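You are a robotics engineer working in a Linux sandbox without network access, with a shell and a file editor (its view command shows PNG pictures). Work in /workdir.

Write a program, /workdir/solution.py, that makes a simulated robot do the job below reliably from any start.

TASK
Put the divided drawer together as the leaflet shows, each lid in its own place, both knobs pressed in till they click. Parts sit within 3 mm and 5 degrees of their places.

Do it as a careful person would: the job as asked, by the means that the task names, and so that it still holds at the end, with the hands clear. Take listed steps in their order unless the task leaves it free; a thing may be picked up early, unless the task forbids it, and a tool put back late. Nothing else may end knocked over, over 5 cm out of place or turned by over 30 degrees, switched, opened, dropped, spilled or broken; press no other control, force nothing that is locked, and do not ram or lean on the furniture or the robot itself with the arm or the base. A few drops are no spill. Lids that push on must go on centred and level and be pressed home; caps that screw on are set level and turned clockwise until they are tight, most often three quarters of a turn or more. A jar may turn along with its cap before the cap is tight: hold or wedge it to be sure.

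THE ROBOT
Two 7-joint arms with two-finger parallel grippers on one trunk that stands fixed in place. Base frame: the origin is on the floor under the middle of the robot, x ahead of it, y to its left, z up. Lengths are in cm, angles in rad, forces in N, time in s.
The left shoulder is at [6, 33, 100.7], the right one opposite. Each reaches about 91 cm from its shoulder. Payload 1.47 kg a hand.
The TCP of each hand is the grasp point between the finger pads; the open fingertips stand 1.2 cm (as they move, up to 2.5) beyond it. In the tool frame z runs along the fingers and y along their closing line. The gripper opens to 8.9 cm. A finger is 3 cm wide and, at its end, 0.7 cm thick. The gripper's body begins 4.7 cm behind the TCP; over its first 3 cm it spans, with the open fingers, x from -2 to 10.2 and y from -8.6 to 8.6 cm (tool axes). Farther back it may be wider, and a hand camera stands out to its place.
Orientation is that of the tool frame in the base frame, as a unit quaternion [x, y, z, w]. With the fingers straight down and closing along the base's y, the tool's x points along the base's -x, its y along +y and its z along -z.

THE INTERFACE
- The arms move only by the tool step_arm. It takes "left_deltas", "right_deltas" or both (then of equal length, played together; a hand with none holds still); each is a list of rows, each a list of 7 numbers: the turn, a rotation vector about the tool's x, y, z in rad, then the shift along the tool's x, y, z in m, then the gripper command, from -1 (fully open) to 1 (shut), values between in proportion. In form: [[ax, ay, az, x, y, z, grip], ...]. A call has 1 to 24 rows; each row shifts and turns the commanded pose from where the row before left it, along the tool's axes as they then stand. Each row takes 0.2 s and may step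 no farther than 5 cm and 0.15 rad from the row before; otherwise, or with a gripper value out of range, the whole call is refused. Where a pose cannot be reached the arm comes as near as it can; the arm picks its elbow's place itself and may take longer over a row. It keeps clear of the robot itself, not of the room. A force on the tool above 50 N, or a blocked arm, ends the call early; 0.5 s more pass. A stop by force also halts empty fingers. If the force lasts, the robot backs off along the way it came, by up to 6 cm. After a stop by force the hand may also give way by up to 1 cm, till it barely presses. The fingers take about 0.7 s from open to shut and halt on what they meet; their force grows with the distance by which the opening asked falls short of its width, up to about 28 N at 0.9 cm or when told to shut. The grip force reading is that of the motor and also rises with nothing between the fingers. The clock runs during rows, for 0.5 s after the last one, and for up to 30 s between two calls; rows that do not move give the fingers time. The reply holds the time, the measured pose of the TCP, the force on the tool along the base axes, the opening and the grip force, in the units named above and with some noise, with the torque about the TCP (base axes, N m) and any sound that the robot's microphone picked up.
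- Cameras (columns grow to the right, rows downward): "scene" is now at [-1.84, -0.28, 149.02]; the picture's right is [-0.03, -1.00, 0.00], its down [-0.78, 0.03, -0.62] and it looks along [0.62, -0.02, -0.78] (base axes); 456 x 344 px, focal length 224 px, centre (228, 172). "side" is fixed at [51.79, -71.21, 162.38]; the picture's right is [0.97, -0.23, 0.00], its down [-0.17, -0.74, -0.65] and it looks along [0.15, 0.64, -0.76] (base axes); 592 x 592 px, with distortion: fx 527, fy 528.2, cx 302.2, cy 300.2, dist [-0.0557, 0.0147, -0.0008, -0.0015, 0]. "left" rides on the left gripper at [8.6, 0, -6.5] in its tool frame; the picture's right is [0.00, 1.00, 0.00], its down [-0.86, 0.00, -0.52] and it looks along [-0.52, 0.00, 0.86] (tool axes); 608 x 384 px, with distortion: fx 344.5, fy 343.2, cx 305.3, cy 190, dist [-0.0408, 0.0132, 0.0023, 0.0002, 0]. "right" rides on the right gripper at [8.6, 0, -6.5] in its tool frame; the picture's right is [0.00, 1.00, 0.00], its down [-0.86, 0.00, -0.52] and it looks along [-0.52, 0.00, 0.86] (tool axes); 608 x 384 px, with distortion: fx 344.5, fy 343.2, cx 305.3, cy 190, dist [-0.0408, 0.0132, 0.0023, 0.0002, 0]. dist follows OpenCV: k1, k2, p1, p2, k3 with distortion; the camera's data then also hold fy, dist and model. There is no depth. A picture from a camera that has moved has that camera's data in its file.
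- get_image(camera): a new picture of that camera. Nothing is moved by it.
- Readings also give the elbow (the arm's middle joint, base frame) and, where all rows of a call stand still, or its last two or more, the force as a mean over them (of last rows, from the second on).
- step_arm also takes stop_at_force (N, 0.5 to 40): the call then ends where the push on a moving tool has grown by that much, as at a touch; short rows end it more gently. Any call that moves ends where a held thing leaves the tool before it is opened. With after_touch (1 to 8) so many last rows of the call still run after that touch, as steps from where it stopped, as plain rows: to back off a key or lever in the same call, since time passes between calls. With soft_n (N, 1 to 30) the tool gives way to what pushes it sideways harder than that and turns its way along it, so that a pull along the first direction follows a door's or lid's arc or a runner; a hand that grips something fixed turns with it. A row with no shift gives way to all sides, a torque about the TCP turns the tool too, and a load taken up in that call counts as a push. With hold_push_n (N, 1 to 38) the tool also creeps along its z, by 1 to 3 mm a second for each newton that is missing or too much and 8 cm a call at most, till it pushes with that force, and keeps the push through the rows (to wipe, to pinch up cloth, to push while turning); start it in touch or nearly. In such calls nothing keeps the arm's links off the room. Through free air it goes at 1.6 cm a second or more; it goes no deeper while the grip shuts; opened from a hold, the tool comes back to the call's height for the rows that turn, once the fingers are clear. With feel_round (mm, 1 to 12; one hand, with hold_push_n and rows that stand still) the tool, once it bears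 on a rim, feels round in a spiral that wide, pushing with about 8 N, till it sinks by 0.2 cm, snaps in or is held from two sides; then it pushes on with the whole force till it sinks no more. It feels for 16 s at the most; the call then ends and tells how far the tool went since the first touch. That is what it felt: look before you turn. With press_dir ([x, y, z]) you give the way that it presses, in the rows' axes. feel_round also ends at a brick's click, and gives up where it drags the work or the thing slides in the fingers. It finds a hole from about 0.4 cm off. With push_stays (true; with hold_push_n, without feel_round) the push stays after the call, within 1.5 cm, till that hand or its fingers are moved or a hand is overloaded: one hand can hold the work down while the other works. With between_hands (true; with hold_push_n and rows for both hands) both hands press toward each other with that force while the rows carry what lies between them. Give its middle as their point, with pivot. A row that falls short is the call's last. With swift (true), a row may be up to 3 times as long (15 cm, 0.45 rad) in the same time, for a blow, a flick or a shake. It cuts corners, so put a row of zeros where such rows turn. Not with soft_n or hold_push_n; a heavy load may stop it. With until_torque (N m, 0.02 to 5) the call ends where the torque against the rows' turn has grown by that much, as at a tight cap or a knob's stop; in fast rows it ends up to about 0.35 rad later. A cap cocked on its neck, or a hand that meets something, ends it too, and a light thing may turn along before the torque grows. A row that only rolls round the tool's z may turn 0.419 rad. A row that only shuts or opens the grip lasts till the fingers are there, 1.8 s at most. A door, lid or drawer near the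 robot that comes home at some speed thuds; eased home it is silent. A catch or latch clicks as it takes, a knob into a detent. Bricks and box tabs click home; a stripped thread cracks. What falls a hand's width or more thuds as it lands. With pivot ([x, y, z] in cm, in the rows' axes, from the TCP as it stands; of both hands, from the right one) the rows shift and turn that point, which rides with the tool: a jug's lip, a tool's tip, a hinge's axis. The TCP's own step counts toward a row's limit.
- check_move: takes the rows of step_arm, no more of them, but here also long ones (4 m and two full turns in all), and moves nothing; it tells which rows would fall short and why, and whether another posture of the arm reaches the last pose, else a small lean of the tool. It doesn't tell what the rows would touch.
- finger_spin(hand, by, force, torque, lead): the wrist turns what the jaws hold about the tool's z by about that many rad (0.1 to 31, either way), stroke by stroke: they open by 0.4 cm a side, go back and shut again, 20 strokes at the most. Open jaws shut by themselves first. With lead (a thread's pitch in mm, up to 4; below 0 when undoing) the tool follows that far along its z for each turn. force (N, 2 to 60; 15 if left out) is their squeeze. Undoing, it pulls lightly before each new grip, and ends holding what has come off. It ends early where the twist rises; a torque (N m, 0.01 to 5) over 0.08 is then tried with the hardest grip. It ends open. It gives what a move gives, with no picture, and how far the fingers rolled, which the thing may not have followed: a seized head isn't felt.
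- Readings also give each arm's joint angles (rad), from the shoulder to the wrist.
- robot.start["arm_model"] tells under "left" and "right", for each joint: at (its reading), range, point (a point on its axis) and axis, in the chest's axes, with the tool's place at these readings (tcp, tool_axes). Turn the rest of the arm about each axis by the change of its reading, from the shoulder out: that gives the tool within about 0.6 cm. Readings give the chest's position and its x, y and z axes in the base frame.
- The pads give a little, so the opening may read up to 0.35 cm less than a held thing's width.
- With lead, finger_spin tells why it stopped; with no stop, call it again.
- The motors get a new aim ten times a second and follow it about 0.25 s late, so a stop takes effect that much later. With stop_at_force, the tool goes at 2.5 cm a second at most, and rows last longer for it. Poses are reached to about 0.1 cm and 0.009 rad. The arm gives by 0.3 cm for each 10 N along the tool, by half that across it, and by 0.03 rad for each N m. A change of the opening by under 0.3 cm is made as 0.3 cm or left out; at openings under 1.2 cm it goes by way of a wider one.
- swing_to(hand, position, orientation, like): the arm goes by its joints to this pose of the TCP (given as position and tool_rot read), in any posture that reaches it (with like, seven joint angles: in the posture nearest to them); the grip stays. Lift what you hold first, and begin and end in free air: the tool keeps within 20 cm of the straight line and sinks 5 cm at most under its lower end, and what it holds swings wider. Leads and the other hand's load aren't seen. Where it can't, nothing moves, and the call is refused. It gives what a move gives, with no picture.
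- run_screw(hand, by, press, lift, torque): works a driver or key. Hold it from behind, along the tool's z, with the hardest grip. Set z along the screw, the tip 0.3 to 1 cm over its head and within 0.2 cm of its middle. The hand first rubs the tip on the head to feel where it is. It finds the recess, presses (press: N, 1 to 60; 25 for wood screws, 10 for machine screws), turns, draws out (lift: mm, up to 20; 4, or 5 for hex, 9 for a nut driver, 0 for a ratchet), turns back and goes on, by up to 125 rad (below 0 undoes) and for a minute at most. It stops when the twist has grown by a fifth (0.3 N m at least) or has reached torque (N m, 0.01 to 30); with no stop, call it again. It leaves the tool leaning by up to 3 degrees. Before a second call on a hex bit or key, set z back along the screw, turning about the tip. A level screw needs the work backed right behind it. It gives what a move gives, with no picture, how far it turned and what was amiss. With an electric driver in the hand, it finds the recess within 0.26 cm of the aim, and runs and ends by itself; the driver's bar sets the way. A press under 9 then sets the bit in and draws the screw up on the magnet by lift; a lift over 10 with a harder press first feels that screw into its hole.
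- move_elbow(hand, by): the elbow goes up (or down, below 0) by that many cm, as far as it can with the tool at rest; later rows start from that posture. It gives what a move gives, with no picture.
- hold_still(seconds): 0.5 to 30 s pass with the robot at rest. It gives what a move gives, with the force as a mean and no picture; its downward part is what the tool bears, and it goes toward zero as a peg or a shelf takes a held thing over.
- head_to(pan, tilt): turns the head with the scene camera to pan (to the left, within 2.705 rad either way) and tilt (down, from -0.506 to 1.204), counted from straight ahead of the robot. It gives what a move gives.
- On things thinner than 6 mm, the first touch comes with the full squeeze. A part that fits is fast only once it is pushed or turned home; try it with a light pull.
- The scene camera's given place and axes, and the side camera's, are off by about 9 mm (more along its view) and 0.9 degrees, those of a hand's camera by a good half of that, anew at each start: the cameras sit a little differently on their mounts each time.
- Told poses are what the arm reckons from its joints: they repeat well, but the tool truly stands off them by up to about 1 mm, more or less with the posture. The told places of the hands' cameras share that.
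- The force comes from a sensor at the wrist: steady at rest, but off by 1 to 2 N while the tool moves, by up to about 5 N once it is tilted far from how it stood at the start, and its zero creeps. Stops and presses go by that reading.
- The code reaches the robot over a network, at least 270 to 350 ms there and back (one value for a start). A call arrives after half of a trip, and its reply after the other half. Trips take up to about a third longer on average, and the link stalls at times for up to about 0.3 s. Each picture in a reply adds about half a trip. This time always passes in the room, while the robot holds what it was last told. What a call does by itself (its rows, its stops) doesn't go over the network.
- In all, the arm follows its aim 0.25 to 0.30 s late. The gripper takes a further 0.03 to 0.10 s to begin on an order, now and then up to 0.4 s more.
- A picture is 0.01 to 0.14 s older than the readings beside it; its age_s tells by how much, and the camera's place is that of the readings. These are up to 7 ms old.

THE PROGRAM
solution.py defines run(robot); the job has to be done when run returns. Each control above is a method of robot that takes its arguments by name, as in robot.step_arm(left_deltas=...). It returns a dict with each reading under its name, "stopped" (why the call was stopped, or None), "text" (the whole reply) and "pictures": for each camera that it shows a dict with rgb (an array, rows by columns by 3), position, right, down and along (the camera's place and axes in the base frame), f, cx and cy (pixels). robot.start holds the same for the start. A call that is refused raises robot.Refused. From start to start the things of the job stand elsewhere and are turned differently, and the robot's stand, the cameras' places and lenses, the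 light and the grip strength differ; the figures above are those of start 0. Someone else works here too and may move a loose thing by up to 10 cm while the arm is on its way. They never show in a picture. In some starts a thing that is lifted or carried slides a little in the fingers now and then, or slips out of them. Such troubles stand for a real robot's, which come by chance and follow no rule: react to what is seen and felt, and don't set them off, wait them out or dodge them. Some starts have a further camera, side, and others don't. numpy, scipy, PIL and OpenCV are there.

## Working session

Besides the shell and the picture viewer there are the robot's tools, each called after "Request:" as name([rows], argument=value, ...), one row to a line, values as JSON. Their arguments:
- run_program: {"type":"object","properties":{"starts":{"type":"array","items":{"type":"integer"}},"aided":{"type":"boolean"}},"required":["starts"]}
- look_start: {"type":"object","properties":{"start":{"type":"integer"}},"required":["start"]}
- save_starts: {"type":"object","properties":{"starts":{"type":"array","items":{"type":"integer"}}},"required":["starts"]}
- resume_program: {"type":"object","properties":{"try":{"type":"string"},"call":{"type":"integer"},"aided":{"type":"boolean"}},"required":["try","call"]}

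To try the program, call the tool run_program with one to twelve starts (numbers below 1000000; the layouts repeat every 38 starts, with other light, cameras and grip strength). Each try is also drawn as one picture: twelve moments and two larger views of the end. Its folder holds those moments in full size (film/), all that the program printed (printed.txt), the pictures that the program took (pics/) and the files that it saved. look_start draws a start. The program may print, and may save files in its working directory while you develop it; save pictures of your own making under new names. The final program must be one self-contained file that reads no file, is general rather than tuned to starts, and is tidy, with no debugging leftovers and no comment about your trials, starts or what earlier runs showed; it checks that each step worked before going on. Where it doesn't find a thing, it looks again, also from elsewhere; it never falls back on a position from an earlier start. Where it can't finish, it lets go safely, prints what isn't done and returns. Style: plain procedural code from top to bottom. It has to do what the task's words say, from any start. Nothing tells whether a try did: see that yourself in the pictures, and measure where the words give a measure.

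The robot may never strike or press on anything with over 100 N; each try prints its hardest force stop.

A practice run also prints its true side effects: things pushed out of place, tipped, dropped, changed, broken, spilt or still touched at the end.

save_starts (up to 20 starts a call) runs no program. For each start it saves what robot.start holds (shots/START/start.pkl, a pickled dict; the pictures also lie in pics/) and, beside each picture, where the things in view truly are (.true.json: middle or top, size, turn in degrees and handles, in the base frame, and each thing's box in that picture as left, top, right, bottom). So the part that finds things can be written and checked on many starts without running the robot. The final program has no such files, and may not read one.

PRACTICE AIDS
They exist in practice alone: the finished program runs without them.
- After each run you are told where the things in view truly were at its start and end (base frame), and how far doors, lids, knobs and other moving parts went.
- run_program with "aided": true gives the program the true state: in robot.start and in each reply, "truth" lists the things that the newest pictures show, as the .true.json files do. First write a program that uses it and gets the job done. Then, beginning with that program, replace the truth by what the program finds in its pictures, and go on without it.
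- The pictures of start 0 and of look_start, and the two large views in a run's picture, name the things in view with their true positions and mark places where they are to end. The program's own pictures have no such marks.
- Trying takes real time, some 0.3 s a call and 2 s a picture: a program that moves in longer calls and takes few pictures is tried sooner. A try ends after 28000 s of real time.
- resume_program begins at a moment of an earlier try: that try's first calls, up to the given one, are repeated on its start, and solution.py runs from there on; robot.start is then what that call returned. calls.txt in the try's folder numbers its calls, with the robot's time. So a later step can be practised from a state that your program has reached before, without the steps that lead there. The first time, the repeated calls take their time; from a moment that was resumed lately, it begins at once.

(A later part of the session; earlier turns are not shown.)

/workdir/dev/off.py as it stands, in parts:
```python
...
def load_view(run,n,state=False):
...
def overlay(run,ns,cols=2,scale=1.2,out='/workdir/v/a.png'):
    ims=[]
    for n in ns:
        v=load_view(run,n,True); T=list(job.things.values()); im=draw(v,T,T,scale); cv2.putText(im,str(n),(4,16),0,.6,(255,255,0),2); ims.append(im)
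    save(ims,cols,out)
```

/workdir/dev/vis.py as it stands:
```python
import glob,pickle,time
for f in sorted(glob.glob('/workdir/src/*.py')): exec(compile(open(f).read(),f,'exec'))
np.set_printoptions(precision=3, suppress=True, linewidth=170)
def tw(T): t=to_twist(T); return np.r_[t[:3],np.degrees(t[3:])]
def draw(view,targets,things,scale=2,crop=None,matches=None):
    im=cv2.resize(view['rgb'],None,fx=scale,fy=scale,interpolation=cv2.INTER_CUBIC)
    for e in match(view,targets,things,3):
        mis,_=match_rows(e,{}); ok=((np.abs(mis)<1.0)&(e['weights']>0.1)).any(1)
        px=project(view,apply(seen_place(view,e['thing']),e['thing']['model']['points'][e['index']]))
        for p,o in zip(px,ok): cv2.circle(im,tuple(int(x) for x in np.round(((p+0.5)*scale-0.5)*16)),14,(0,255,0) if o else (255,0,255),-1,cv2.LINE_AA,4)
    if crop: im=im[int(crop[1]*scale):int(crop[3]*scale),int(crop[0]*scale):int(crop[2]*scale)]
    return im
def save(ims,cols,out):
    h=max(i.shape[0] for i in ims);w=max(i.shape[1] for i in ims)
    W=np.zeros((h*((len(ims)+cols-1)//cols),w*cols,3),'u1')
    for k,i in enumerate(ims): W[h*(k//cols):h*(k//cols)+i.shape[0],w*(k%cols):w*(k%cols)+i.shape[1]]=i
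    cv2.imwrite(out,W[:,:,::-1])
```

View /workdir/runs/037_start437/film.png

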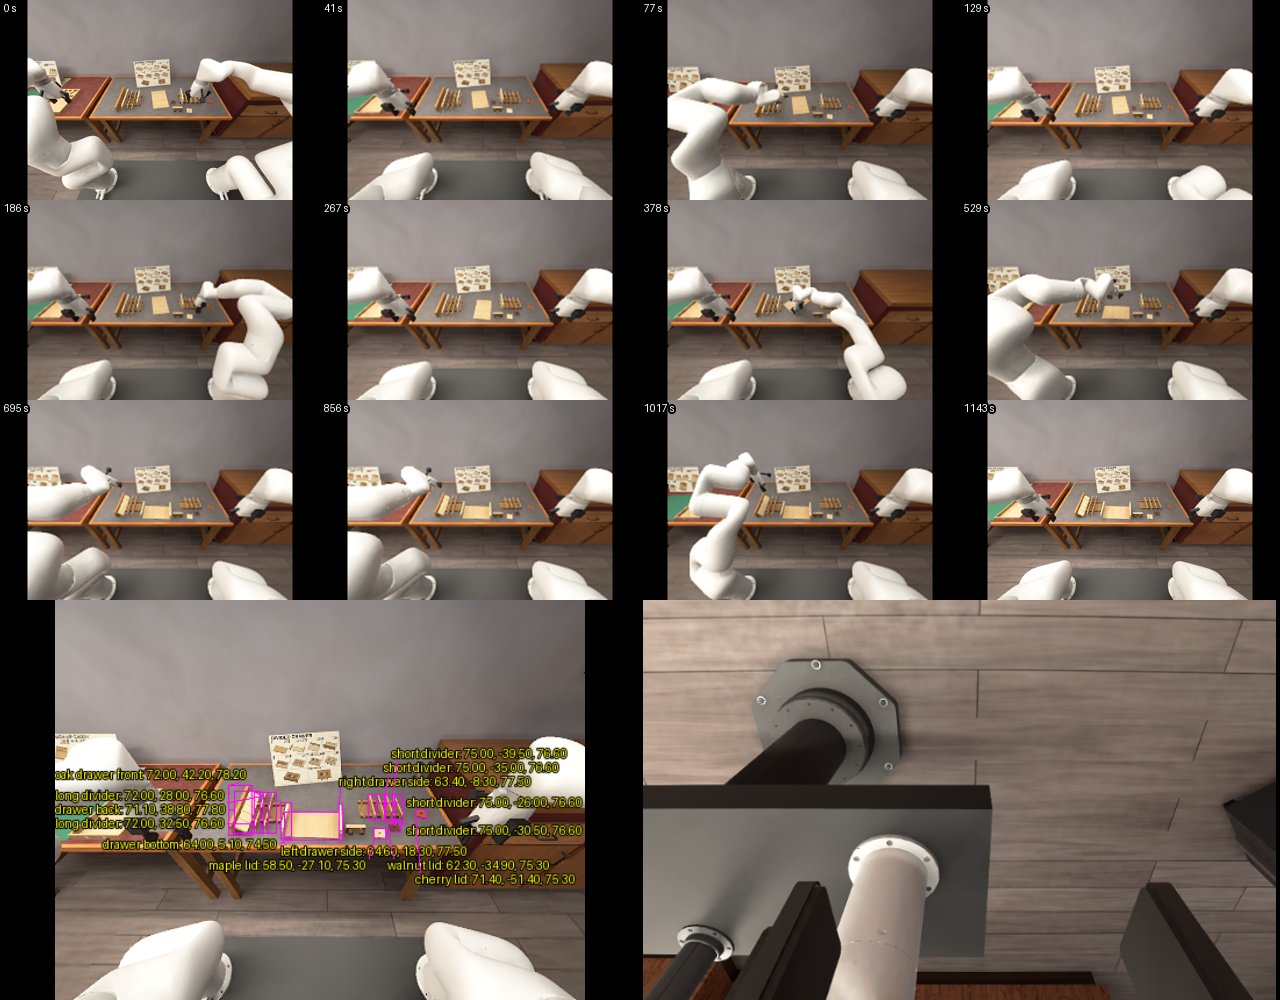

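```bash
cd /workdir; cat src/65_recovery.py; sed -n '/^\[350\]/,$p' runs/037_start437/log.txt | grep -v "fallen?" | cut -c1-200
```

```text
# ---------------------------------------------------------------- finding what has fallen
# A fallen part may lie any way on anything. A guess at how it lies is a row of six numbers:
# x, y, the height of its lowest corner over the table, and its yaw, pitch and roll.

DIRECTIONS = 12


def fresh_edges(view, known):
    """For each direction, a sharp and a blunt map of the edges that no known thing accounts for."""
    (gx, gy), covered = view["slopes"], covered_mask(view, []) > 0
    pixels, normals = (np.vstack(part) for part in zip(*[edge_points(view, thing, known)[1:] for thing in known]))
    columns, rows = np.round(pixels).astype(int).T
    sharp, blunt = [], []
    for angle in np.arange(DIRECTIONS) * np.pi / DIRECTIONS:
        c, s = np.cos(angle), np.sin(angle)
        across, lengthwise = np.linalg.norm(gx * c + gy * s, axis=2), np.linalg.norm(gx * s - gy * c, axis=2)
        crest = across >= cv2.dilate(across, stroke_kernel(c, s, 1))
        old = np.zeros_like(across)
        old[rows, columns] = np.abs(normals @ [c, s]) > 0.9
        edges = np.clip((across - 2 * lengthwise) / (4 * view["noise"]) - 0.3, 0, 1) * crest
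        edges = cv2.dilate(edges * (1 - 0.75 * cv2.dilate(old, np.ones((5, 5)))), stroke_kernel(c, s, 1))
        edges = cv2.filter2D(edges, -1, stroke_kernel(-s, c, 4) / stroke_kernel(-s, c, 4).sum())
        for maps, reach in ((sharp, 2), (blunt, 9)):
            spread = np.max([cv2.dilate(edges, stroke_kernel(c, s, k)) * (1 - k / (reach + 1)) for k in range(reach)], 0)
            maps.append(np.pad(np.where(covered, 0.25, spread)[3:-3, 3:-3], 3, constant_values=0.25))
    return np.array(sharp), np.array(blunt)


def stroke_kernel(dx, dy, reach):
    kernel = np.zeros((2 * reach + 1, 2 * reach + 1), np.uint8)
    for k in np.arange(-reach, reach + 0.1, 0.5):
        kernel[reach + round(k * dy), reach + round(k * dx)] = 1
    return kernel


def guessed_poses(guesses, half):
    axes = Rotation.from_euler("ZYX", guesses[:, 3:], degrees=True).as_matrix()
    return axes, np.c_[guesses[:, :2], TABLE + np.abs(guesses[:, 2]) + np.abs(axes[:, 2]) @ half]


def outline_scores(views, maps, half, axes, middles):
    """How well the edges of a block with these half sizes lie on the maps' edges, at each of many poses."""
    kinds = [(axis, np.insert(signs, axis, 0)) for axis in np.flatnonzero(half > 1) for signs in itertools.product((-1, 1), repeat=2)]
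    signs = np.array([sign for _, sign in kinds])
    points = np.array([(sign + np.outer(np.linspace(-0.85, 0.85, 6), np.eye(3)[axis])) * half for axis, sign in kinds])
    weights, total, count = np.array([half[axis] ** 0.3 for axis, _ in kinds]), 0, 0
    for view, edges in zip(views, maps):
        back = inverse(camera_of(view))
        turned, centres = back[:3, :3] @ axes, apply(back, middles)
        pixels = project(view, points.reshape(-1, 3) @ turned.transpose(0, 2, 1) + centres[:, None]).reshape(-1, *points.shape[:2], 2)
        along = pixels[:, :, -1] - pixels[:, :, 0]
        direction = np.round(np.arctan2(along[..., 0], -along[..., 1]) * DIRECTIONS / np.pi).astype(int) % DIRECTIONS
        pixels = np.clip(pixels + 0.5, 0, np.array(edges.shape[:0:-1]) - 1).astype(int)
        eyes = -(centres[:, None] @ turned)
        seen = (eyes * signs > half * np.abs(signs)).any(2) * weights
        total += (edges[direction[..., None], pixels[..., 1], pixels[..., 0]].mean(2) * seen).sum(1)
        count += seen.sum(1)
    return total / count


def likely_poses(views, sharp, blunt, half, last, radius):
    """Poses of a block that fell near the pose `last`, found by improving many random guesses."""
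    random = np.random.default_rng(int(job.reading["time_s"]))

    def scores(guesses, maps):
        return np.concatenate([outline_scores(views, maps, half, *guessed_poses(part, half))
                               for part in np.array_split(guesses, len(guesses) // 2000 + 1)])

    count = 100000
    guesses = random.normal([*last[:2, 3], 0, heading(last), 0, 0], [radius, radius, 3.5, 4 * radius, 12, 0], (count, 6))
    guesses[:, 5] = random.uniform(-90, 90, count)
    on_table, flat = random.random((2, count)) < 0.4
    guesses[on_table, 2] = guesses[flat, 4] = 0
    guesses[flat, 5] = 90 * (random.random(flat.sum()) < 0.7)
    best = scores(guesses, blunt)
    for keep, rounds, maps, pace in ((4000, 12, blunt, 1.0), (800, 40, blunt, 0.6), (150, 120, sharp, 0.3)):
        guesses = guesses[np.argsort(-best)[:keep]]
        best = scores(guesses, maps)
        for _ in range(rounds):
            steps = pace * random.standard_t(3, guesses.shape) * [3, 0.6, 1, 2, 5, 14] * (random.random(guesses.shape) < 0.4)
            yaws = np.radians(guesses[:, 3:4])
            steps[:, :2] = steps[:, :2] * np.cos(yaws) + steps[:, 1::-1] * [-1, 1] * np.sin(yaws)
            new = scores(guesses + steps, maps)
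            guesses, best = guesses + steps * (new > best)[:, None], np.maximum(new, best)
    found = []
    for k in np.argsort(-best):
        T = pose(*[part[0] for part in guessed_poses(guesses[k:k + 1], half)])
        if len(found) < 6 and all(distance(T, other) > 0.7 for other in found):
            found.append(T)
    return found


def fit_block(views, thing, block, known):
    """Fits the thing in each of the ways that it could fill the block, and returns the best of these copies."""
    middle, ahead, copies = bounds_of(thing["model"])[0], place(thing)[:3, 0], []
    for flip in (np.eye(4), turn(x=180), turn(y=180), turn(z=180)):
        copy = body(thing["name"], thing["model"], block @ flip @ shift(*-middle))
        if copy["T"][:3, 0] @ ahead > 0 and copy["T"][2, 2] > -0.6:
            fit(views, [copy], [copy] + known, [(copy, [0.3, 0.3, 0.3, 3, 1.5, 1.5])], (5, 3, 2))
            copies.append(copy)
    return max(copies, key=lambda copy: copy["seen"] * (copy["support"] - 0.4), default=None)


def spot_fallen(views, thing, radius):
    """A copy of the thing as it lies in the views, or None."""
    (middle, half), last = bounds_of(thing["model"]), place(thing)
    known = [other for other in others(thing) if not other.get("missing") and not chain(other)[1]]
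    sharp, blunt = zip(*[fresh_edges(view, known) for view in views])
    straight_down = [level(last, TABLE + z) @ shift(*middle) for z in (0, RACK_FLOOR, FLOOR)]
    found = []
    for block in likely_poses(views, sharp, blunt, half, last, radius) + straight_down + [last @ shift(*middle)]:
        copy = fit_block(views, thing, block, known)
        if copy is None or apply(copy["T"], thing["model"]["corners"])[:, 2].min() < TABLE - 0.4:
            continue
        score = outline_scores(views, sharp, half, copy["T"][None, :3, :3], apply(copy["T"], [middle]))[0]
        note("  fallen?", score, copy["support"], copy["seen"], gap(copy["model"], copy["T"], known), tw(copy["T"]))
        if score > 0.42 and copy["support"] > 0.55 and -0.4 < gap(copy["model"], copy["T"], known):
            found.append((score + copy["support"], copy))
    return max(found, key=lambda entry: entry[0])[1] if found else None


def spot_knob(views, knob, radius):
    """A copy of the knob as it lies on its side in the views, level or tipped onto its collar, or None."""
    halves = [np.c_[KNOB_PROFILE * [1, side], np.full(len(KNOB_PROFILE), 1.2)] for side in (1, -1)]
    outline = np.vstack([halves[0][::-1], halves[1]])
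    steps = np.diff(outline, axis=0)
    outline = (np.vstack([outline[:-1] + share * steps for share in (0.25, 0.75)]),
               np.tile(steps / np.linalg.norm(steps, axis=1, keepdims=True), (2, 1)), [[0, 0, 1.2], [1.4, 0, 1.0]])
    spots, rest, copies = around(place(knob)[:3, 3], 3 * radius, TABLE, 0.2), others(knob), []
    for view in views:
        for _, T in search(view, [outline], spots, np.arange(0, 360, 12), rest, 3, 1.0):
            for lie in (shift(z=KNOB / 2), shift(z=1.35) @ turn(y=16)):
                copy = body(knob["name"], knob["model"], T @ lie)
                fit(views, [copy], [copy] + rest, [(copy, [0.3, 0.3, 0.03, 0.01, 2, 10])], (5, 3, 2))
                note("  knob?", _, copy["support"], copy["seen"], tw(copy["T"]))
                copies += [copy] * bool(copy["support"] > 0.5 and copy["seen"] > 30)
    return max(copies, key=lambda copy: copy["support"], default=None)


def find_fallen(thing, radius):
    """Looks for a part round the place where it was last known to be. Tells whether it was found."""
    last = place(thing)
    centre = last[:3, 3] * [1, 1, 0] + [0, 0, TABLE + 2]
    hand = nearer_hand(centre)
    views = [view for yaw, lean in ((0, 12), (70, -18), (-70, -18))
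             for view in look_at(hand, centre, 28 + 2 * radius, bearing(hand, centre) / 2 + yaw, lean)]
    is_knob = "knob" in thing["name"]
    copy = views and (spot_knob if is_knob else spot_fallen)(views, thing, radius)
    if not copy:
        return False
    note("FOUND", thing["name"], tw(copy["T"]), "from", tw(last))
    T = copy["T"]
    if not thing["parent"] or distance(T, last) > 0.6 or angle_between(T, last) > 4:
        standing = [level(T, z) for z in (TABLE, TABLE + RACK_FLOOR) if abs(T[2, 3] - z) < 0.25 and angle_between(T, level(T, z)) < 2.5]
        thing["T"], thing["parent"] = (standing + [T])[0], None
        thing["fallen"], thing["astray"] = not (standing or is_knob), False
        thing.pop("rest", None)
    return True


# ---------------------------------------------------------------- taking up what has fallen

def grip_places(thing, step):
    """How far from its middle a board may be gripped, without turning in the fingers by its weight."""
    half = bounds_of(thing["model"])[1]
    most = min(half[0] - 1.3, 290 / np.prod(half))
    return np.linspace(-most, most, 2 * int(most / step) + 1)


def rescue_grasps(hand, thing):
    """Ways to grip a fallen thing. A board may also be taken by its top and its foot, best where hand_over likes it."""
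    if not is_board(thing):
        return grasps_of(thing)
    (middle, half), face, grasps = bounds_of(thing["model"]), np.sign(place(thing)[2, 1]), []
    lying, handy = shift(*middle) @ turn(x=-90 * (face or 1)), -3.2 * face * np.sign(SHOULDERS[hand][1])
    for along, yaw, tilt in itertools.product(grip_places(thing, 1.4), (0, 180), (0, 15, 30, -15, -30)):
        corner = 1.55 * np.sin(np.radians(abs(tilt)))
        for depth in (3.0, 1.6):
            tips = middle + [along, 0, half[2] - depth]
            grasps.append((abs(tilt) / 8 + abs(along) / 4 + 3 - depth, pinch(2 * half[1], tips, yaw, tilt)))
        for depth in (2 * half[1] + 0.7, 2 * half[1] - 0.15, min(1.4 * half[1], 0.8)):
            tips = [along, 0, half[1] - depth + corner]
            grasps.append((4 + abs(tilt) / 8 + abs(along - handy) / 4 + 1.5 / depth, lying @ pinch(2 * half[2], tips, yaw, tilt)))
    return grasps


def plan_rescue(thing, T):
    """The easiest (hand, grasp) to take the thing at the pose T, or None. A little chance keeps tries from repeating."""
    options, random = [], np.random.default_rng(int(job.reading["time_s"]))
    for hand in free_hands():
        for cost, grasp in rescue_grasps(hand, thing):
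            target = T @ grasp
            slant = np.degrees(np.arccos(np.clip(-target[2, 2], -1, 1)))
            spare = slant < 55 and min(reach_left(hand, shift(z=z) @ target) for z in (0, 4))
            if spare > 0:
                cost += max(0, 2 - spare) + (slant / 20) ** 2 + abs(roll(hand, target)) / 120 + 0.7 * random.random()
                options.append((cost, hand, grasp))
    for _, hand, grasp in sorted(options, key=lambda option: option[0])[:400]:
        width = width_of(thing, grasp)
        if room(T @ grasp, width + 1.6, [thing]) > 0.1 and room(T @ grasp, width, [thing]) > 0.08:
            return hand, grasp
    return None


def draw_out(thing):
    """Drags a thing that is hemmed in, with the shut fingers, to where it can be gripped."""
    here, model, rest = place(thing), thing["model"], others(thing)
    middle, half = bounds_of(model)
    top = apply(here, middle) + [0, 0, min(half / (np.abs(here[2, :3]) + 1e-3))]
    contacts = [(tilt / 8 + abs(yaw) / 90, inverse(here) @ pinch(0, top + [0, 0, 0.025 * tilt], yaw, tilt))
                for yaw in range(-90, 91, 30) for tilt in (0, 15, 30)]
    ways = sorted((apply(turn(z=heading(here) + yaw), [1, 0, 0]) for yaw in range(0, 360, 90)), key=lambda way: way[0])
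    margin, nearest = min(0, gap(model, here, rest)) - 0.2, min(top[0] - 0.5, job.things["holder"]["T"][0, 3] + 1)
    for length, way in itertools.product((3, 5, 7, 9, 11), ways):
        poses = [here] + line(here, shift(*(length * way)) @ here, 1.0)
        if top[0] + length * way[0] > nearest and all(gap(model, T, rest) > margin for T in poses):
            stroke = plan_stroke(thing, poses, contacts, 0.1, 0)
            if stroke and plan_rescue(thing, poses[-1]):
                note("DRAW OUT", thing["name"], stroke[0], length * way)
                set_opening(stroke[0], 0)
                thing["missing"] = True
                drag(*stroke, poses, 14)
                set_opening(stroke[0], OPEN)
                thing["T"] = poses[-1]
                return
    raise Setback(f"the {thing['name']} lies where it cannot be gripped")


def plan_hand_over(giver, taker):
    """The pose at which both hands can hold the board, slanted between them, and the taker's grasp."""
    thing, side = held_by(giver), np.sign(SHOULDERS[giver][1])
    hold, (middle, half) = inverse(thing["T"]), bounds_of(thing["model"])
    ahead, giving = 90 + 90 * side * np.sign(hold[1, 2]), [body("gripper", gripper_at(opening(giver) + 1), hold)]
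    meetings = [shift(job.things["holder"]["T"][0, 3] + x, -side * y, TABLE + 21) @ turn(z=side * yaw) @ turn(x=side * 45)
                @ turn(z=ahead) for x in (4, 0, -4) for y in (0, 8, 16) for yaw in (45, 30, 15)]
    options = []
    for along, yaw in itertools.product(grip_places(thing, 0.9), (0, 180)):
        grasp = pinch(2 * half[1], middle + [along, 0, half[2] - 2.5], yaw)
        cost = abs(along) + 30 * max(0, 1.2 - gap(gripper_at(2 * half[1] + 2), grasp, giving))
        for meeting in meetings:
            T = meeting @ shift(*(-middle - [(hold[0, 3] + grasp[0, 3]) / 2, 0, 0]))
            options.append((cost + 2 * max(0, 6 - min(reach_left(giver, T @ hold), reach_left(taker, T @ grasp))), T, grasp))
    return min(options, key=lambda option: option[0])[1:]


def hand_over(giver):
    """Passes a board that is held by its edges to the other hand, which takes it by its faces. Returns that hand."""
    thing, taker = held_by(giver), HANDS[giver == "left"]
    (meeting, grasp), hold = plan_hand_over(giver, taker), inverse(thing["T"])
    note("HAND OVER", giver, tw(meeting), tw(hold), tw(grasp), reach_left(giver, meeting @ hold), reach_left(taker, meeting @ grasp))
    travel(giver, meeting @ hold)
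    job.busy, views = None, [look(giver)]
    travel(taker, place(thing) @ grasp @ shift(z=-7))
    before = place(thing)
    refine(views + [look(taker)], [thing], [(thing, [0.4, 0.4, 0.05, 0.5, 0.3, 3])], (12, 8, 5, 3, 2))
    note("  seen", tw(inverse(before) @ place(thing)), thing["support"])
    grip(taker, thing, grasp)
    withdraw(giver)
    park(giver)
    return taker


def put_down(hand, must=True):
    """Stands the held part on a free spot, from where it can be taken anew."""
    thing = held_by(hand)
    if is_board(thing) and abs(thing["T"][1, 2]) > 0.5:
        hand = hand_over(hand)
    grasp = inverse(thing["T"])
    for goals in (thing.get("goals"), ()):
        for spot in itertools.chain.from_iterable(free_spots(thing)):
            if (min(reach_left(hand, shift(z=z) @ spot @ grasp) for z in (0, 4)) > 0.5
                    and room(spot @ grasp, opening(hand) + 1.0) > 0.05 and can_go_on(thing, spot, goals)):
                note("PUT DOWN", thing["name"], hand, tw(spot))
                set_down(hand, spot)
                thing["missing"] = True
                return
    if must:
        raise Setback(f"there is no spot to set the {thing['name']} down")


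def clear_hands(wanted=()):
    """Puts down what the hands hold, unless it is wanted and still sits in the fingers as it was taken."""
    for hand in HANDS:
        thing = held_by(hand)
        if thing and not (thing["name"] in wanted and thing["ready"]):
            put_down(hand, thing["name"] not in wanted or "home" not in thing)


def search_for(thing):
    if thing["parent"] is job.things["holder"]:
        find_again(thing["parent"], "holder")
    if "lid" in thing["name"]:
        return find_again(thing, "lid", False) or find_fallen(thing, 4) or find_again(thing, "lid")
    return find_fallen(thing, 4) or find_fallen(thing, 8)


def find_part(thing):
    """Looks for a part that is not where it was thought to be, and stands it on the table if it has fallen."""
    for _ in range(6):
        if thing.get("missing"):
            if not search_for(thing) and thing["parent"] is None:
                raise Setback(f"the {thing['name']} was not found")
            thing["missing"], thing["searched"] = False, True
        if not thing.get("fallen"):
            return
        plan = plan_rescue(thing, place(thing))
        if plan:
            note("STAND UP", thing["name"], plan[0], width_of(thing, plan[1]), tw(plan[1]))
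            take(plan[0], thing, plan[1])
            put_down(plan[0])
        else:
            draw_out(thing)
    raise Setback(f"the {thing['name']} could not be stood up")

[350] FOUND back [ 71.796  36.528  75.923  -0.091  72.641 164.592] from [ 71.938  36.321  84.811  -0.334   0.46  176.146]
[350] DRAW OUT back left [-5.     0.005  0.   ]
[354] STOP step_arm stopped in row 12 (left hand): the force on the tool changed by as much as was asked; the commanded pose now lies on the row's line, as far along as t
[371] FOUND back [  71.104   36.476   75.836   -0.307  -75.721 -163.244] from [ 66.796  36.533  75.923  -0.091  72.641 164.592]
[371] DRAW OUT back left [-5.     0.003  0.   ]
[375] STOP step_arm stopped in row 12 (left hand): the force on the tool changed by as much as was asked; the commanded pose now lies on the row's line, as far along as t
[386] FOUND back [  65.758   36.489   75.81    -0.276  -75.742 -163.198] from [  66.104   36.479   75.836   -0.307  -75.721 -163.244]
[386] STAND UP back left 1.1 [ 11.9    -0.      5.489   0.    180.      0.   ]
[390] take back left [ 0.004 -0.343 -0.027  0.371 -0.547  3.337] 0.17 0.179 171
[390] SETBACK the back is not where it was
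[400] FOUND back [  65.759   36.49    75.864   -0.3    -75.644 -163.262] from [  65.752   36.69    75.531   -3.21   -75.069 -160.394]
[400] STAND UP back left 1.1 [ 11.9    -0.      5.489   0.    180.      0.   ]
[404] take back left [-0.085 -0.458  0.147  0.271  0.001  4.468] 0.246 0.273 175
[404] SETBACK the back is not where it was
```

```bash
cd /workdir; cat dev/off.py; ls runs/037_start437/*.pkl | tail -22 | xargs -n1 basename | tr '\n' ' '; grep -E "^\[(69[0-9]|7[0-9][0-9]|8[0-5][0-9])\]" runs/037_start451/log.txt | cut -c1-190 | head -70
```

```text
import sys,glob,json,pickle,time
from PIL import Image
exec(open('/workdir/dev/vis.py').read())
exec(open('/workdir/dev/hook.py').read().replace("pickle.dump(dict(hand","(dict(hand"))
DEV['out']=sys.stdout
class R_: start={}; Refused=Exception
begin(R_())
def rundir(run): return glob.glob(f'/workdir/runs/{run}*')[0]
def views_in(run): return sorted(int(f.split('view')[-1][:-4]) for f in glob.glob(rundir(run)+'/view*.pkl'))
def set_hands(hands,op=None):
    r=dict(job.reading)
    for h,T in hands.items():
        r[h+'_position']=T[:3,3]; r[h+'_tool_rot']=Rotation.from_matrix(T[:3,:3]).as_quat(); r[h+'_gripper_width']=8.88
    if op: r[op[0]+'_gripper_width']=op[1]
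    job.reading=r
def load_view(run,n,state=False):
    d=pickle.load(open(rundir(run)+f'/view{n:03d}.pkl','rb')); h=d['hand']
    f=[g[:-5] for g in sorted(glob.glob(rundir(run)+f'/pics/*_{h}.json')) if np.abs(np.array(json.load(open(g))['position'])-d['told'][:3,3]).max()<1e-3]
    f=f[min(len(f)-1,sum(1 for m in views_in(run) if m<n and len(f)>1 and np.abs(pickle.load(open(rundir(run)+f'/view{m:03d}.pkl','rb'))['told'][:3,3]-d['told'][:3,3]).max()<1e-3))]
    pic=json.load(open(f+'.json')); pic['rgb']=np.array(Image.open(f+'.png').convert('RGB'))
    set_hands(d['hands'],(h,d['opening']))
    if state:
        job.things={}; job.mounts[h]['T']=d['mount']
        for name,(T,p) in d['things'].items():
            m=None
            if 'rack' in name:
                half,slots=RACKS[name.split()[0]]; m=rack_model([(y,thickness(model_for(k))) for k,y,_ in slots],half)
            add(name,T,p,m)
        for t in job.things.values():
            if t['parent'] and t['parent'] not in HANDS: t['parent']=job.things[t['parent']]
    v=make_view(pic,job.mounts[h],d['hands'],h,[body('fingers',gripper_at(d['opening'])['fingers'],np.eye(4),h)])
    v['hands']=d['hands']
    if state and 'error' in d: v['error']['T']=d['error']
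    return v
def overlay(run,ns,cols=2,scale=1.2,out='/workdir/v/a.png'):
    ims=[]
    for n in ns:
        v=load_view(run,n,True); T=list(job.things.values()); im=draw(v,T,T,scale); cv2.putText(im,str(n),(4,16),0,.6,(255,255,0),2); ims.append(im)
    save(ims,cols,out)
view331.pkl view333.pkl view339.pkl view341.pkl view344.pkl view346.pkl view348.pkl view350.pkl view361.pkl view363.pkl view365.pkl view367.pkl view369.pkl view371.pkl view382.pkl view384.pkl view386.pkl view390.pkl view396.pkl view398.pkl view400.pkl view404.pkl [690] take walnut lid left [ 0.386  0.149 -0.133 -0.146 -0.001  0.53 ] 0.957 0.969 117
[695] gripped 1.29 27.8 [-0.28  0.26 -0.49]
[696]   first 0.916 [ 0.026 -0.018 -0.025 -0.426  0.91   0.433]
[699]   in hand 0.9 0.9 -0.037
[699]   sight 0.893 [ 0.095  0.231 -0.121  0.134  0.502  0.285] held [ 0.063 -0.029  0.011 -0.843  0.527 -0.899] 0.9
[702]   in hand 0.91 0.91 -0.041
[703] STOP step_arm stopped in row 12 (left hand): the force on the tool changed by as much as was asked; the commanded pose now lies on the row's line, as far along as t
[704]   in hand 0.77 0.77 -0.095
[704]   lid [-0.045  0.008  0.503 -0.15   0.175  0.377] [  0.2   0.8  -1.  -13.    4.    1. ]
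[704] SETBACK the walnut lid does not go into its cell
[708] find drawer 0.694 [-0.139 -0.213  0.01  -0.069 -0.198 -0.286] 0.826
[708] PUT DOWN walnut lid left [55.476 41.481 74.     0.     0.     0.   ]
[713] STOP step_arm stopped in row 22 (left hand): the force on the tool changed by as much as was asked; the commanded pose now lies on the row's line, as far along as t
[713]   down walnut lid [ 0.107  0.03  -0.205  0.107  0.012 -0.306] [ -0.6   0.8  -0.4 -11.   -8.    1. ]
[718] spot lid 0.96 [55.405 41.46  73.985 -0.    -0.     1.087] 0.82 45 152 152
[718] PUT walnut lid left 0.072 [  0.      0.      3.844 180.      0.      0.   ] [-0.55  5.2   4.3   0.    0.    0.  ]
[724] take walnut lid left [ 0.058 -0.064 -0.089 -0.001 -0.079 -0.342] 0.863 0.764 117
[729] gripped 1.29 27.2 [-0.32  0.7  -0.25]
[730]   first 0.915 [-0.1    0.071 -0.039  0.319 -0.057  0.018]
[733]   in hand 0.92 0.92 0.007
[733]   sight 0.894 [ 0.106  0.167 -0.093  0.115  0.346  0.303] held [-0.125  0.064 -0.045 -0.458 -0.546 -0.105] 0.909
[736]   in hand 0.91 0.91 0.003
[737] STOP step_arm stopped in row 12 (left hand): the force on the tool changed by as much as was asked; the commanded pose now lies on the row's line, as far along as t
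[738]   in hand 0.87 0.87 -0.175
[738]   lid [-0.063  0.025  0.421  0.002 -0.054 -0.079] [  0.    0.7  -0.7 -12.   -1.    0. ]
[738] SETBACK the walnut lid does not go into its cell
[742] find drawer 0.648 [-0.083 -0.215  0.034 -0.079 -0.169 -0.339] 0.816
[742] PUT DOWN walnut lid left [55.476 41.481 74.     0.     0.     0.   ]
[747] STOP step_arm stopped in row 21 (left hand): the force on the tool changed by as much as was asked; the commanded pose now lies on the row's line, as far along as t
[747]   down walnut lid [-0.008 -0.062 -0.169 -0.232 -0.053 -0.392] [ 0.1  0.5 -0.3 -8.   1.   1. ]
[752] spot lid 0.97 [55.572 41.557 73.985 -0.    -0.001 -0.366] 0.82 45 152 152
[752] PUT walnut lid left 0.085 [  0.      0.      3.844 180.      0.      0.   ] [-0.55  5.2   4.3   0.    0.    0.  ]
[758] take walnut lid left [ 0.076 -0.091 -0.096 -0.001 -0.082 -0.494] 0.778 0.702 117
[763] gripped 1.29 28.2 [ 0.17  0.37 -0.34]
[764]   first 0.915 [-0.162  0.065 -0.062  0.403 -0.107 -0.067]
[767]   in hand 0.8 0.8 0.004
[767]   sight 0.875 [ 0.085  0.198 -0.122  0.091  0.37   0.25 ] held [-0.148  0.063 -0.068  1.025  0.216  0.278] 0.705
[770]   in hand 0.89 0.91 0.005
[771] STOP step_arm stopped in row 11 (left hand): the force on the tool changed by as much as was asked; the commanded pose now lies on the row's line, as far along as t
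[772]   in hand 0.84 0.84 -0.152
[772]   lid [ 0.021 -0.008  0.437  0.103 -0.088  0.268] [ -0.9   0.6  -0.3 -10.   -2.    2. ]
[772] SETBACK the walnut lid does not go into its cell
[776] find drawer 0.692 [-0.098 -0.194  0.048 -0.084 -0.284 -0.226] 0.824
[776] PUT DOWN walnut lid left [55.476 41.481 74.     0.     0.     0.   ]
[781] STOP step_arm stopped in row 22 (left hand): the force on the tool changed by as much as was asked; the commanded pose now lies on the row's line, as far along as t
[781]   down walnut lid [ 0.1    0.119 -0.179 -0.352 -0.093  0.104] [ -0.2   0.8   0.  -10.   -2.    1. ]
[786] spot lid 0.92 [55.585 41.732 73.984 -0.    -0.001  0.309] 0.84 45 152 152
[786] PUT walnut lid left 0.081 [  0.      0.      3.844 180.      0.      0.   ] [-0.55  5.2   4.3   0.    0.    0.  ]
[792] take walnut lid left [ 0.055 -0.083 -0.087  0.002 -0.073 -0.26 ] 0.803 0.584 117
[797] gripped 1.29 28.0 [-0.03  0.78 -0.04]
[798]   first 0.891 [-0.132  0.085 -0.032  0.786 -0.097  0.012]
[801]   in hand 0.87 0.87 0.005
[801]   sight 0.887 [ 0.113  0.213 -0.153  0.12   0.466  0.266] held [-0.145  0.079 -0.035  0.008 -0.408 -0.289] 0.852
[804]   in hand 0.92 0.92 -0.001
[805] STOP step_arm stopped in row 11 (left hand): the force on the tool changed by as much as was asked; the commanded pose now lies on the row's line, as far along as t
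[806]   in hand 0.81 0.81 -0.043
[806]   lid [-0.031  0.068  0.462  0.243 -0.025  0.255] [ -0.4   1.   -0.4 -16.    3.    0. ]
[806] SETBACK the walnut lid does not go into its cell
[810] find drawer 0.693 [-0.117 -0.183 -0.002 -0.07  -0.237 -0.268] 0.834
[810] PUT DOWN walnut lid left [55.476 41.481 74.     0.     0.     0.   ]
[815] STOP step_arm stopped in row 22 (left hand): the force on the tool changed by as much as was asked; the commanded pose now lies on the row's line, as far along as t
[815]   down walnut lid [-0.014 -0.043 -0.158  0.011 -0.138  0.218] [ 0.   0.5 -0.2 -8.   1.   0. ]
[820] spot lid 0.99 [55.565 41.527 73.985  0.    -0.    -0.105] 0.84 45 152 152
[820] PUT walnut lid left 0.082 [  0.      0.      3.844 180.      0.      0.   ] [-0.55  5.2   4.3   0.    0.    0.  ]
[826] take walnut lid left [ 0.068 -0.077 -0.089 -0.002 -0.073 -0.244] 0.752 0.547 117
[831] gripped 1.29 27.8 [-0.22  0.4  -0.63]
[832]   first 0.909 [-0.126  0.071 -0.044  0.362 -0.078 -0.061]
[835]   in hand 0.9 0.9 0.011
[835]   sight 0.897 [ 0.094  0.19  -0.092  0.108  0.429  0.223] held [-0.144  0.065 -0.054 -0.212 -0.228 -0.221] 0.864
[838]   in hand 0.88 0.88 0.004
```

```bash
cd /workdir; grep -h "  lid \[" runs/037*/log.txt | cut -c1-140; grep -E "^\[(83[89]|84[0-9])\]" runs/037_start451/log.txt | cut -c1-170; grep -n "LID_\|PITCH\|^DIVIDER\|^THIN" src/20_models.py | head -20; cat > /tmp/a.py <<'E'
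exec(open('/workdir/dev/off.py').read())
overlay('037_start451',[699,704,738,840],2,1.1)
E
python3 /tmp/a.py
```

```text
[651]   lid [ 0.034  0.004 -0.091  0.139 -0.278 -0.051] [-1.2  0.1  0.8  3.  -5.   0. ]
[676]   lid [-0.008 -0.019 -0.218  0.028 -0.054  0.217] [-1.2  0.3  0.7  6.  -6.   3. ]
[701]   lid [-0.031  0.083 -0.249  0.113  0.021  0.346] [-1.   0.   1.1  1.  -4.   1. ]
[597]   lid [ 0.001  0.052 -0.127  0.243 -0.031  0.116] [ 0.5 -0.1 -0.2  0.   2.   1. ]
[623]   lid [-0.033 -0.035 -0.148 -0.291 -0.346  0.236] [ 0.5 -0.1  0.1 -1.   5.   2. ]
[648]   lid [-0.064  0.012 -0.101  0.084  0.026 -0.14 ] [ 0.2  1.3 -0.4 -2.   3.   1. ]
[623]   lid [-0.01  -0.082 -0.124  0.089 -0.233  0.238] [ 0.6  0.1  0.1 -6.  -3.  -1. ]
[650]   lid [ 0.029 -0.017 -0.063  0.043  0.077  0.1  ] [ 0.5 -0.3 -0.7 -5.   9.   4. ]
[675]   lid [ 0.089 -0.003  0.066 -0.162 -0.231 -0.282] [  1.9   0.3   0.7  -8.  -12.    5. ]
[681]   lid [ 0.107 -0.051 -0.087  0.024 -0.165  0.295] [ 0.7 -1.4  2.3 17.  11.   5. ]
[706]   lid [-0.072  0.037  0.102 -0.361  0.078 -0.502] [ 0.2 -0.6 -0.1  6.  16.   3. ]
[731]   lid [ 0.008  0.043 -0.137  0.002 -0.138 -0.007] [ 0.1 -0.5  0.4  5.  10.  -1. ]
[695]   lid [-0.023  0.104  0.049  0.068 -0.091 -0.046] [ -0.8   0.3   1.4  -1.  -11.    2. ]
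[720]   lid [ 0.058 -0.025  0.151  0.197 -0.148 -0.103] [-0.1 -0.5  1.4  2.  -8.   3. ]
[745]   lid [-0.131 -0.013 -0.161  0.2    0.074  0.308] [-0.6  0.2  1.   1.  -3.   3. ]
[672]   lid [ 0.058  0.02  -0.165  0.04  -0.058 -0.031] [-0.5 -0.1  0.2  3.  -8.  -3. ]
[697]   lid [ 0.053  0.039 -0.09   0.029  0.144  0.269] [-1.   0.  -0.1 -4.  -3.  -7. ]
[722]   lid [ 0.061 -0.072 -0.05   0.126  0.198  0.251] [-0.3 -0.5  0.   9.  -7.   1. ]
[694]   lid [ 0.012  0.062  0.028  0.138  0.154 -0.191] [ -0.8   0.1  -0.5  -1.  -15.    2. ]
[719]   lid [-0.055  0.042 -0.12  -0.098  0.161 -0.094] [-0.2  0.4  0.5 -8.  -1.   0. ]
[744]   lid [-0.011  0.094  0.331  0.416  0.007 -0.059] [-0.9  0.2  0.1 -8.  -3.   1. ]
[584]   lid [ 0.108  0.06  -0.129 -0.082 -0.186  0.107] [ 0.2  0.2  0.1 -5.  -3.   3. ]
[609]   lid [-0.029  0.028 -0.132 -0.056  0.08  -0.047] [-0.8  0.   0.5 -1.  -8.   0. ]
[634]   lid [-0.013  0.037 -0.111  0.111  0.033  0.104] [-0.8  0.8  0.2 -7.  -2.   5. ]
[679]   lid [ 0.002  0.08  -0.169 -0.239 -0.114 -0.254] [-0.1  0.1  0.7  9.   7.   4. ]
[704]   lid [-0.045  0.008  0.503 -0.15   0.175  0.377] [  0.2   0.8  -1.  -13.    4.    1. ]
[738]   lid [-0.063  0.025  0.421  0.002 -0.054 -0.079] [  0.    0.7  -0.7 -12.   -1.    0. ]
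[772]   lid [ 0.021 -0.008  0.437  0.103 -0.088  0.268] [ -0.9   0.6  -0.3 -10.   -2.    2. ]
[806]   lid [-0.031  0.068  0.462  0.243 -0.025  0.255] [ -0.4   1.   -0.4 -16.    3.    0. ]
[840]   lid [-0.091 -0.048  0.32   0.017  0.04  -0.01 ] [-0.7  0.6 -0.4 -9.   1.   0. ]
[865]   lid [-0.005 -0.042  0.02  -0.102 -0.302 -0.045] [-0.1  0.6 -0.3 -6.   2.   1. ]
[587]   lid [-0.038 -0.033 -0.09  -0.111  0.139 -0.076] [ 0.3 -0.1  0.6  4.   7.   2. ]
[613]   lid [-0.027  0.03  -0.115  0.257 -0.035  0.256] [ 0.2 -0.4  0.6  2.   6.   2. ]
[638]   lid [-0.027  0.04  -0.131 -0.058  0.009  0.228] [-0.1 -0.1  0.8 -1.   0.  -2. ]
[706]   lid [-0.041 -0.056 -0.131 -0.292  0.233 -0.034] [ 0.8  0.4  0.5 -2.  10.   4. ]
[731]   lid [ 0.024  0.036 -0.105 -0.091  0.03  -0.169] [ 0.1  0.1  0.9 -6.   8.  -7. ]
[756]   lid [ 0.045  0.033 -0.152 -0.018 -0.31  -0.07 ] [ 0.4  0.2  0.6  0.  12.   2. ]
[838]   in hand 0.88 0.88 0.004
[839] STOP step_arm stopped in row 13 (left hand): the force on the tool changed by as much as was asked; the commanded pose now lies on the row's line, as far along as t
[840]   in hand 0.83 0.84 -0.11
[840]   lid [-0.091 -0.048  0.32   0.017  0.04  -0.01 ] [-0.7  0.6 -0.4 -9.   1.   0. ]
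[845]   inspect walnut lid [-0.04 -0.07 -0.  ] [-0.04 -0.14  0.02] 0.893 75 0.9 [58.385 20.691  0.16 ]
[845] CHECKPOINT s11 cpu 104.432 robot time 1836.0
[845] PUT cherry lid left 0.251 [   0.      -0.       3.844  127.279 -127.279   -0.   ] [-0.55 -5.2   4.3   0.    0.   90.  ]
5:PITCH = 5.2
12:COLUMNS = PITCH * np.array([-1.5, -0.5, 0.5, 1.5])
13:ROWS = PITCH * np.array([-0.5, 0.5])
16:LID_HALF, LID_PLUG, LID_TOP, PEG_TOP, PEG = 2.55, 0.7, 1.1, 2.6, 1.3
105:    square = (-LID_HALF, LID_HALF)
106:    plug = np.r_[box((-2.0, 2.0), (-2.0, 2.0), [0]), box((-2.2, 2.2), (-2.2, 2.2), (0.25, LID_PLUG))]
107:    return solid([box(square, square, (LID_PLUG, LID_TOP))],
108:                 plain=[plug, round_piece((PEG / 2, PEG / 2), (LID_TOP, PEG_TOP))])
```

View /workdir/v/a.png

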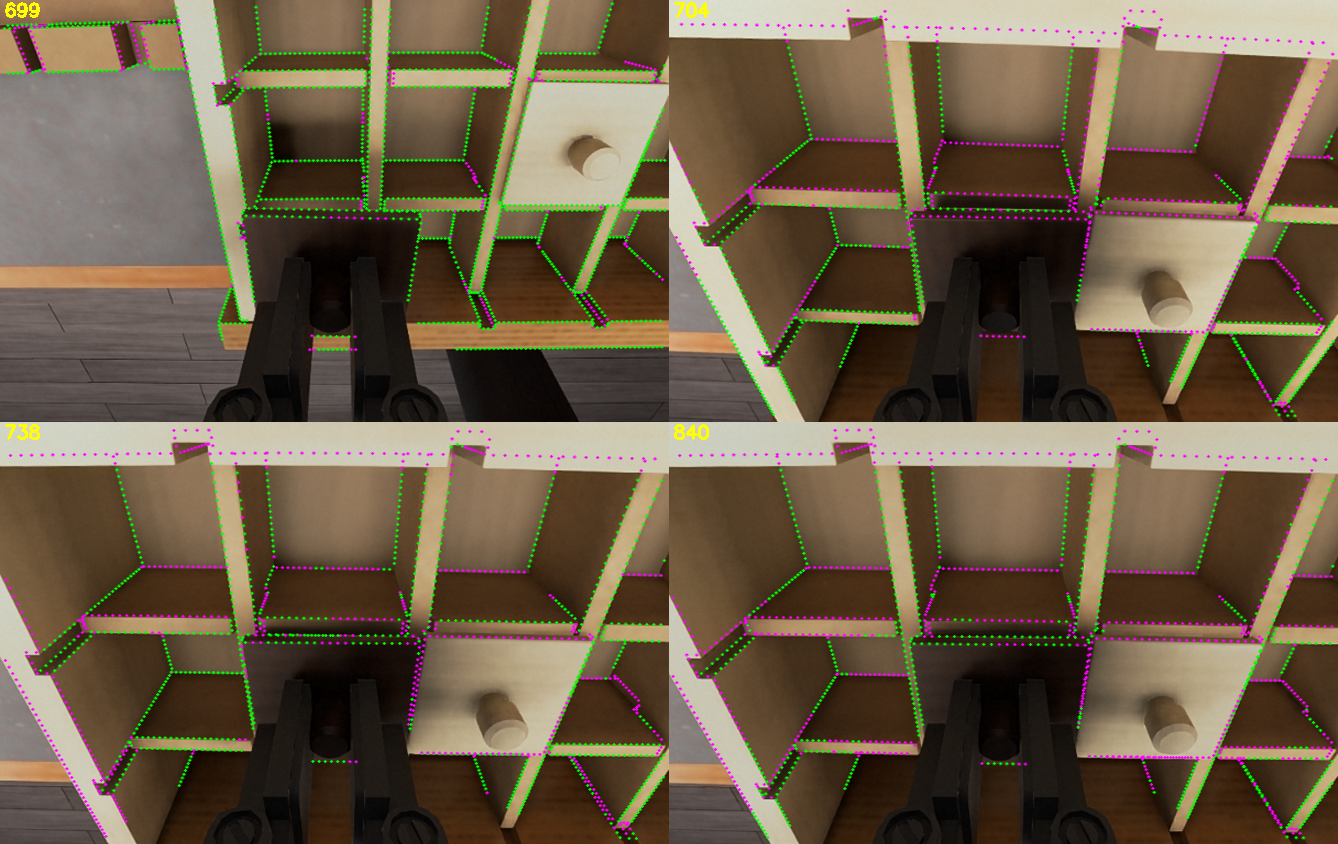

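```bash
cd /workdir; cat > /tmp/a.py <<'E'
exec(open('/workdir/dev/off.py').read())
ims=[]
for n in (253,255,257,390):
    v=load_view('037_start437',n,True); im=cv2.resize(v['rgb'],None,fx=1.1,fy=1.1); ims.append(np.ascontiguousarray(im))
save(ims,2,'/workdir/v/a.png')
E
python3 /tmp/a.py; sed -n 1,60p src/20_models.py; grep -n -A22 "^def rack_model" src/20_models.py; grep -n -A8 "^RACKS" src/*.py; grep -h "take short" runs/037*/log.txt | awk '{print $(NF-2), $(NF-1), $NF}' | sort -k2 -n | head -12
```

```text
# ---------------------------------------------------------------- the parts
# A board's frame has x along it, y across it and z up from the middle of its foot. The drawer's
# frame is the bottom's: x from the front to the back, y to the left, z up from the table.

PITCH = 5.2
INNER_WIDTH, INNER_DEPTH = 25.4, 15.0
FLOOR, WALL_TOP, DIVIDER_HEIGHT = 1.0, 7.0, 4.0
WALL, FRONT_WALL, DIVIDER = 1.1, 1.8, 0.6
GROOVE, GROOVE_DEPTH = 0.7, 0.4
BOTTOM_HALF = (8.05, 13.15)
MIDDLE = -0.55
COLUMNS = PITCH * np.array([-1.5, -0.5, 0.5, 1.5])
ROWS = PITCH * np.array([-0.5, 0.5])
TAIL_TOP = 6.1
HOLE_HEIGHT = 3.85
LID_HALF, LID_PLUG, LID_TOP, PEG_TOP, PEG = 2.55, 0.7, 1.1, 2.6, 1.3
KNOB, KNOB_END, KNOB_COLLAR, KNOB_TIP = 2.6, -0.7, 1.8, 3.0
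KNOB_PROFILE = np.array([(KNOB_END, 0.9), (-0.58, 1.15), (-0.35, KNOB / 2), (0.37, KNOB / 2), (0.93, 0.72), (1.15, 0.68),
                         (KNOB_COLLAR, 0.88), (KNOB_COLLAR + 0.01, 0.39), (KNOB_TIP - 0.2, 0.39), (KNOB_TIP, 0.27)])


def lands(start, end, cuts, width):
    """The stretches between cuts of the given width."""
    marks = [start] + [c + s * width / 2 for c in cuts for s in (-1, 1)] + [end]
    return list(zip(marks[::2], marks[1::2]))


def prism(outline, zs):
    return np.array([(x, y, z) for x, y in outline for z in zs], float)


def upright(outline, ys):
    return np.array([(x, y, z) for x, z in outline for y in ys], float)


def dovetail(root, length, neck, tip, z_full, z_end, chamfer=0.12):
    """A sliding tail whose end at z_end is chamfered; length is signed along x."""
    sign, up = np.sign(length), np.sign(z_end - z_full)
    full = [(root, -neck / 2), (root, neck / 2), (root + length, -tip / 2), (root + length, tip / 2)]
    small = [(x - sign * chamfer * (x != root), y - np.sign(y) * chamfer) for x, y in full]
    return [prism(full, (z_full, z_end - 0.3 * up)), np.r_[prism(full, [z_end - 0.3 * up]), prism(small, [z_end])]]


def bottom_model():
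    x, y = BOTTOM_HALF
    tongue = np.r_[box((-x, x), (-y + 0.15, y - 0.15), (0.5, FLOOR)), box((-x, x), (-y, y), (0.6, FLOOR - 0.1))]
    return solid([box((-x, x), (-y + 0.5, y - 0.5), (0, 0.5)), tongue])


def side_model(inward):
    """x counts from the middle of the drawer's inside; the grooves open toward y = inward."""
    front, rear, slot = -INNER_DEPTH / 2, 9.8, INNER_DEPTH / 2 + WALL / 2
    outer, face = -WALL / 2, WALL / 2
    deep, shallow, zs = face - 0.53, face - GROOVE_DEPTH, (FLOOR + 0.04, WALL_TOP)
    pieces = [box((front, rear), (outer, deep), (0, WALL_TOP)), box((front, rear), (deep, face), (0, 0.46)),
              prism([(slot + 0.5, deep), (slot + 0.34, face), (rear, face), (rear, deep)], zs),
              prism([(slot - 0.5, deep), (slot - 0.34, face), (ROWS[1] + GROOVE / 2, face),
                     (ROWS[1] + GROOVE / 2, deep)], zs)]
    pieces += [box(xs, (deep, face), zs) for xs in lands(front, rear, ROWS, GROOVE)[:2]]
    pieces += [box((x - GROOVE / 2, x + GROOVE / 2), (deep, shallow), zs) for x in ROWS]
111:def rack_model(slots, half):
112-    """slots: (y, thickness) of the boards, which stand on the plate between blocks."""
113-    low, high = min(slots)[0] - 2.15, max(slots)[0] + 2.15
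114-    marks = [low] + sorted(y + s * (t / 2 + 0.05) for y, t in slots for s in (-1, 1)) + [high]
115-    blocks = [box((s * (half - 1.8), s * half), ys, (0.4, 2.0)) for s in (-1, 1) for ys in zip(marks[::2], marks[1::2])]
116-    return solid([box((-half, half), (low, high), (0, 0.4))] + blocks)
117-
118-
119-def knob_model():
120-    """Turned about x, which points along the peg from the middle of the head. It is seen by its silhouette."""
121-    pairs = list(zip(KNOB_PROFILE, KNOB_PROFILE[1:]))
122-    model = solid([], plain=[apply(turn(y=90), round_piece((a[1], b[1]), (a[0], b[0]))) for a, b in pairs])
123-    ring = np.radians(np.arange(0, 360, 5))
124-    ring = np.c_[np.ones(len(ring)), np.cos(ring), np.sin(ring)]
125-    rings = [(a + share * (b - a), (b - a) / np.linalg.norm(b - a)) for a, b in pairs for share in (0.15, 0.5, 0.85)]
126-    model["points"] = np.vstack([ring * [x, r, r] for (x, r), _ in rings])
127-    model["normals"] = np.vstack([ring * [-dr, dx, dx] for _, (dx, dr) in rings])
128-    model["edges"] = np.arange(len(model["points"])) // (3 * len(ring))
129-    return model
130-
131-
132-def holder_model():
133-    return solid([box((0, 1.85), (-4.52, 4.52), (0, 4.65)), box((1.85, 3.52), (-4.52, 4.52), (0, 0.9))])
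src/50_survey.py:3:RACKS = dict(left=(6.9, [("left side", -9.5, 0), ("long divider 1", -5, 0), ("long divider 2", -0.5, 0),
src/50_survey.py-4-                         ("back", 4, 180), ("front", 9, 0)]),
src/50_survey.py-5-             right=(6.05, [("right side", 9, 0)] + [(f"short divider {k + 1}", 4.5 - 4.5 * k, 0) for k in range(4)]))
src/50_survey.py-6-RACK_FLOOR = 0.6
src/50_survey.py-7-KNOBS = ("left knob", "right knob")
src/50_survey.py-8-LID_COLOURS = {"walnut lid": (0.45, 0.7), "maple lid": (0.05, 1.7), "cherry lid": (1.4, 1.0)}
src/50_survey.py-9-ON_TABLE = [1.0, 1.0, 0.03, 0.1, 0.1, 5.0]
src/50_survey.py-10-
src/50_survey.py-11-
0.956 0.5 136
0.957 0.5 138
0.962 0.583 132
0.963 0.583 134
0.963 0.583 136
0.964 0.583 138
0.969 0.667 128
0.961 0.714 153
0.87 0.733 238
0.959 0.75 145
0.979 0.75 140
0.893 0.78 253Traceback (most recent call last):
  File "/tmp/a.py", line 4, in <module>
    v=load_view('037_start437',n,True); im=cv2.resize(v['rgb'],None,fx=1.1,fy=1.1); ims.append(np.ascontiguousarray(im))
  File "<string>", line 17, in load_view
FileNotFoundError: [Errno 2] No such file or directory: '/workdir/runs/037_start437/view253.pkl'
```

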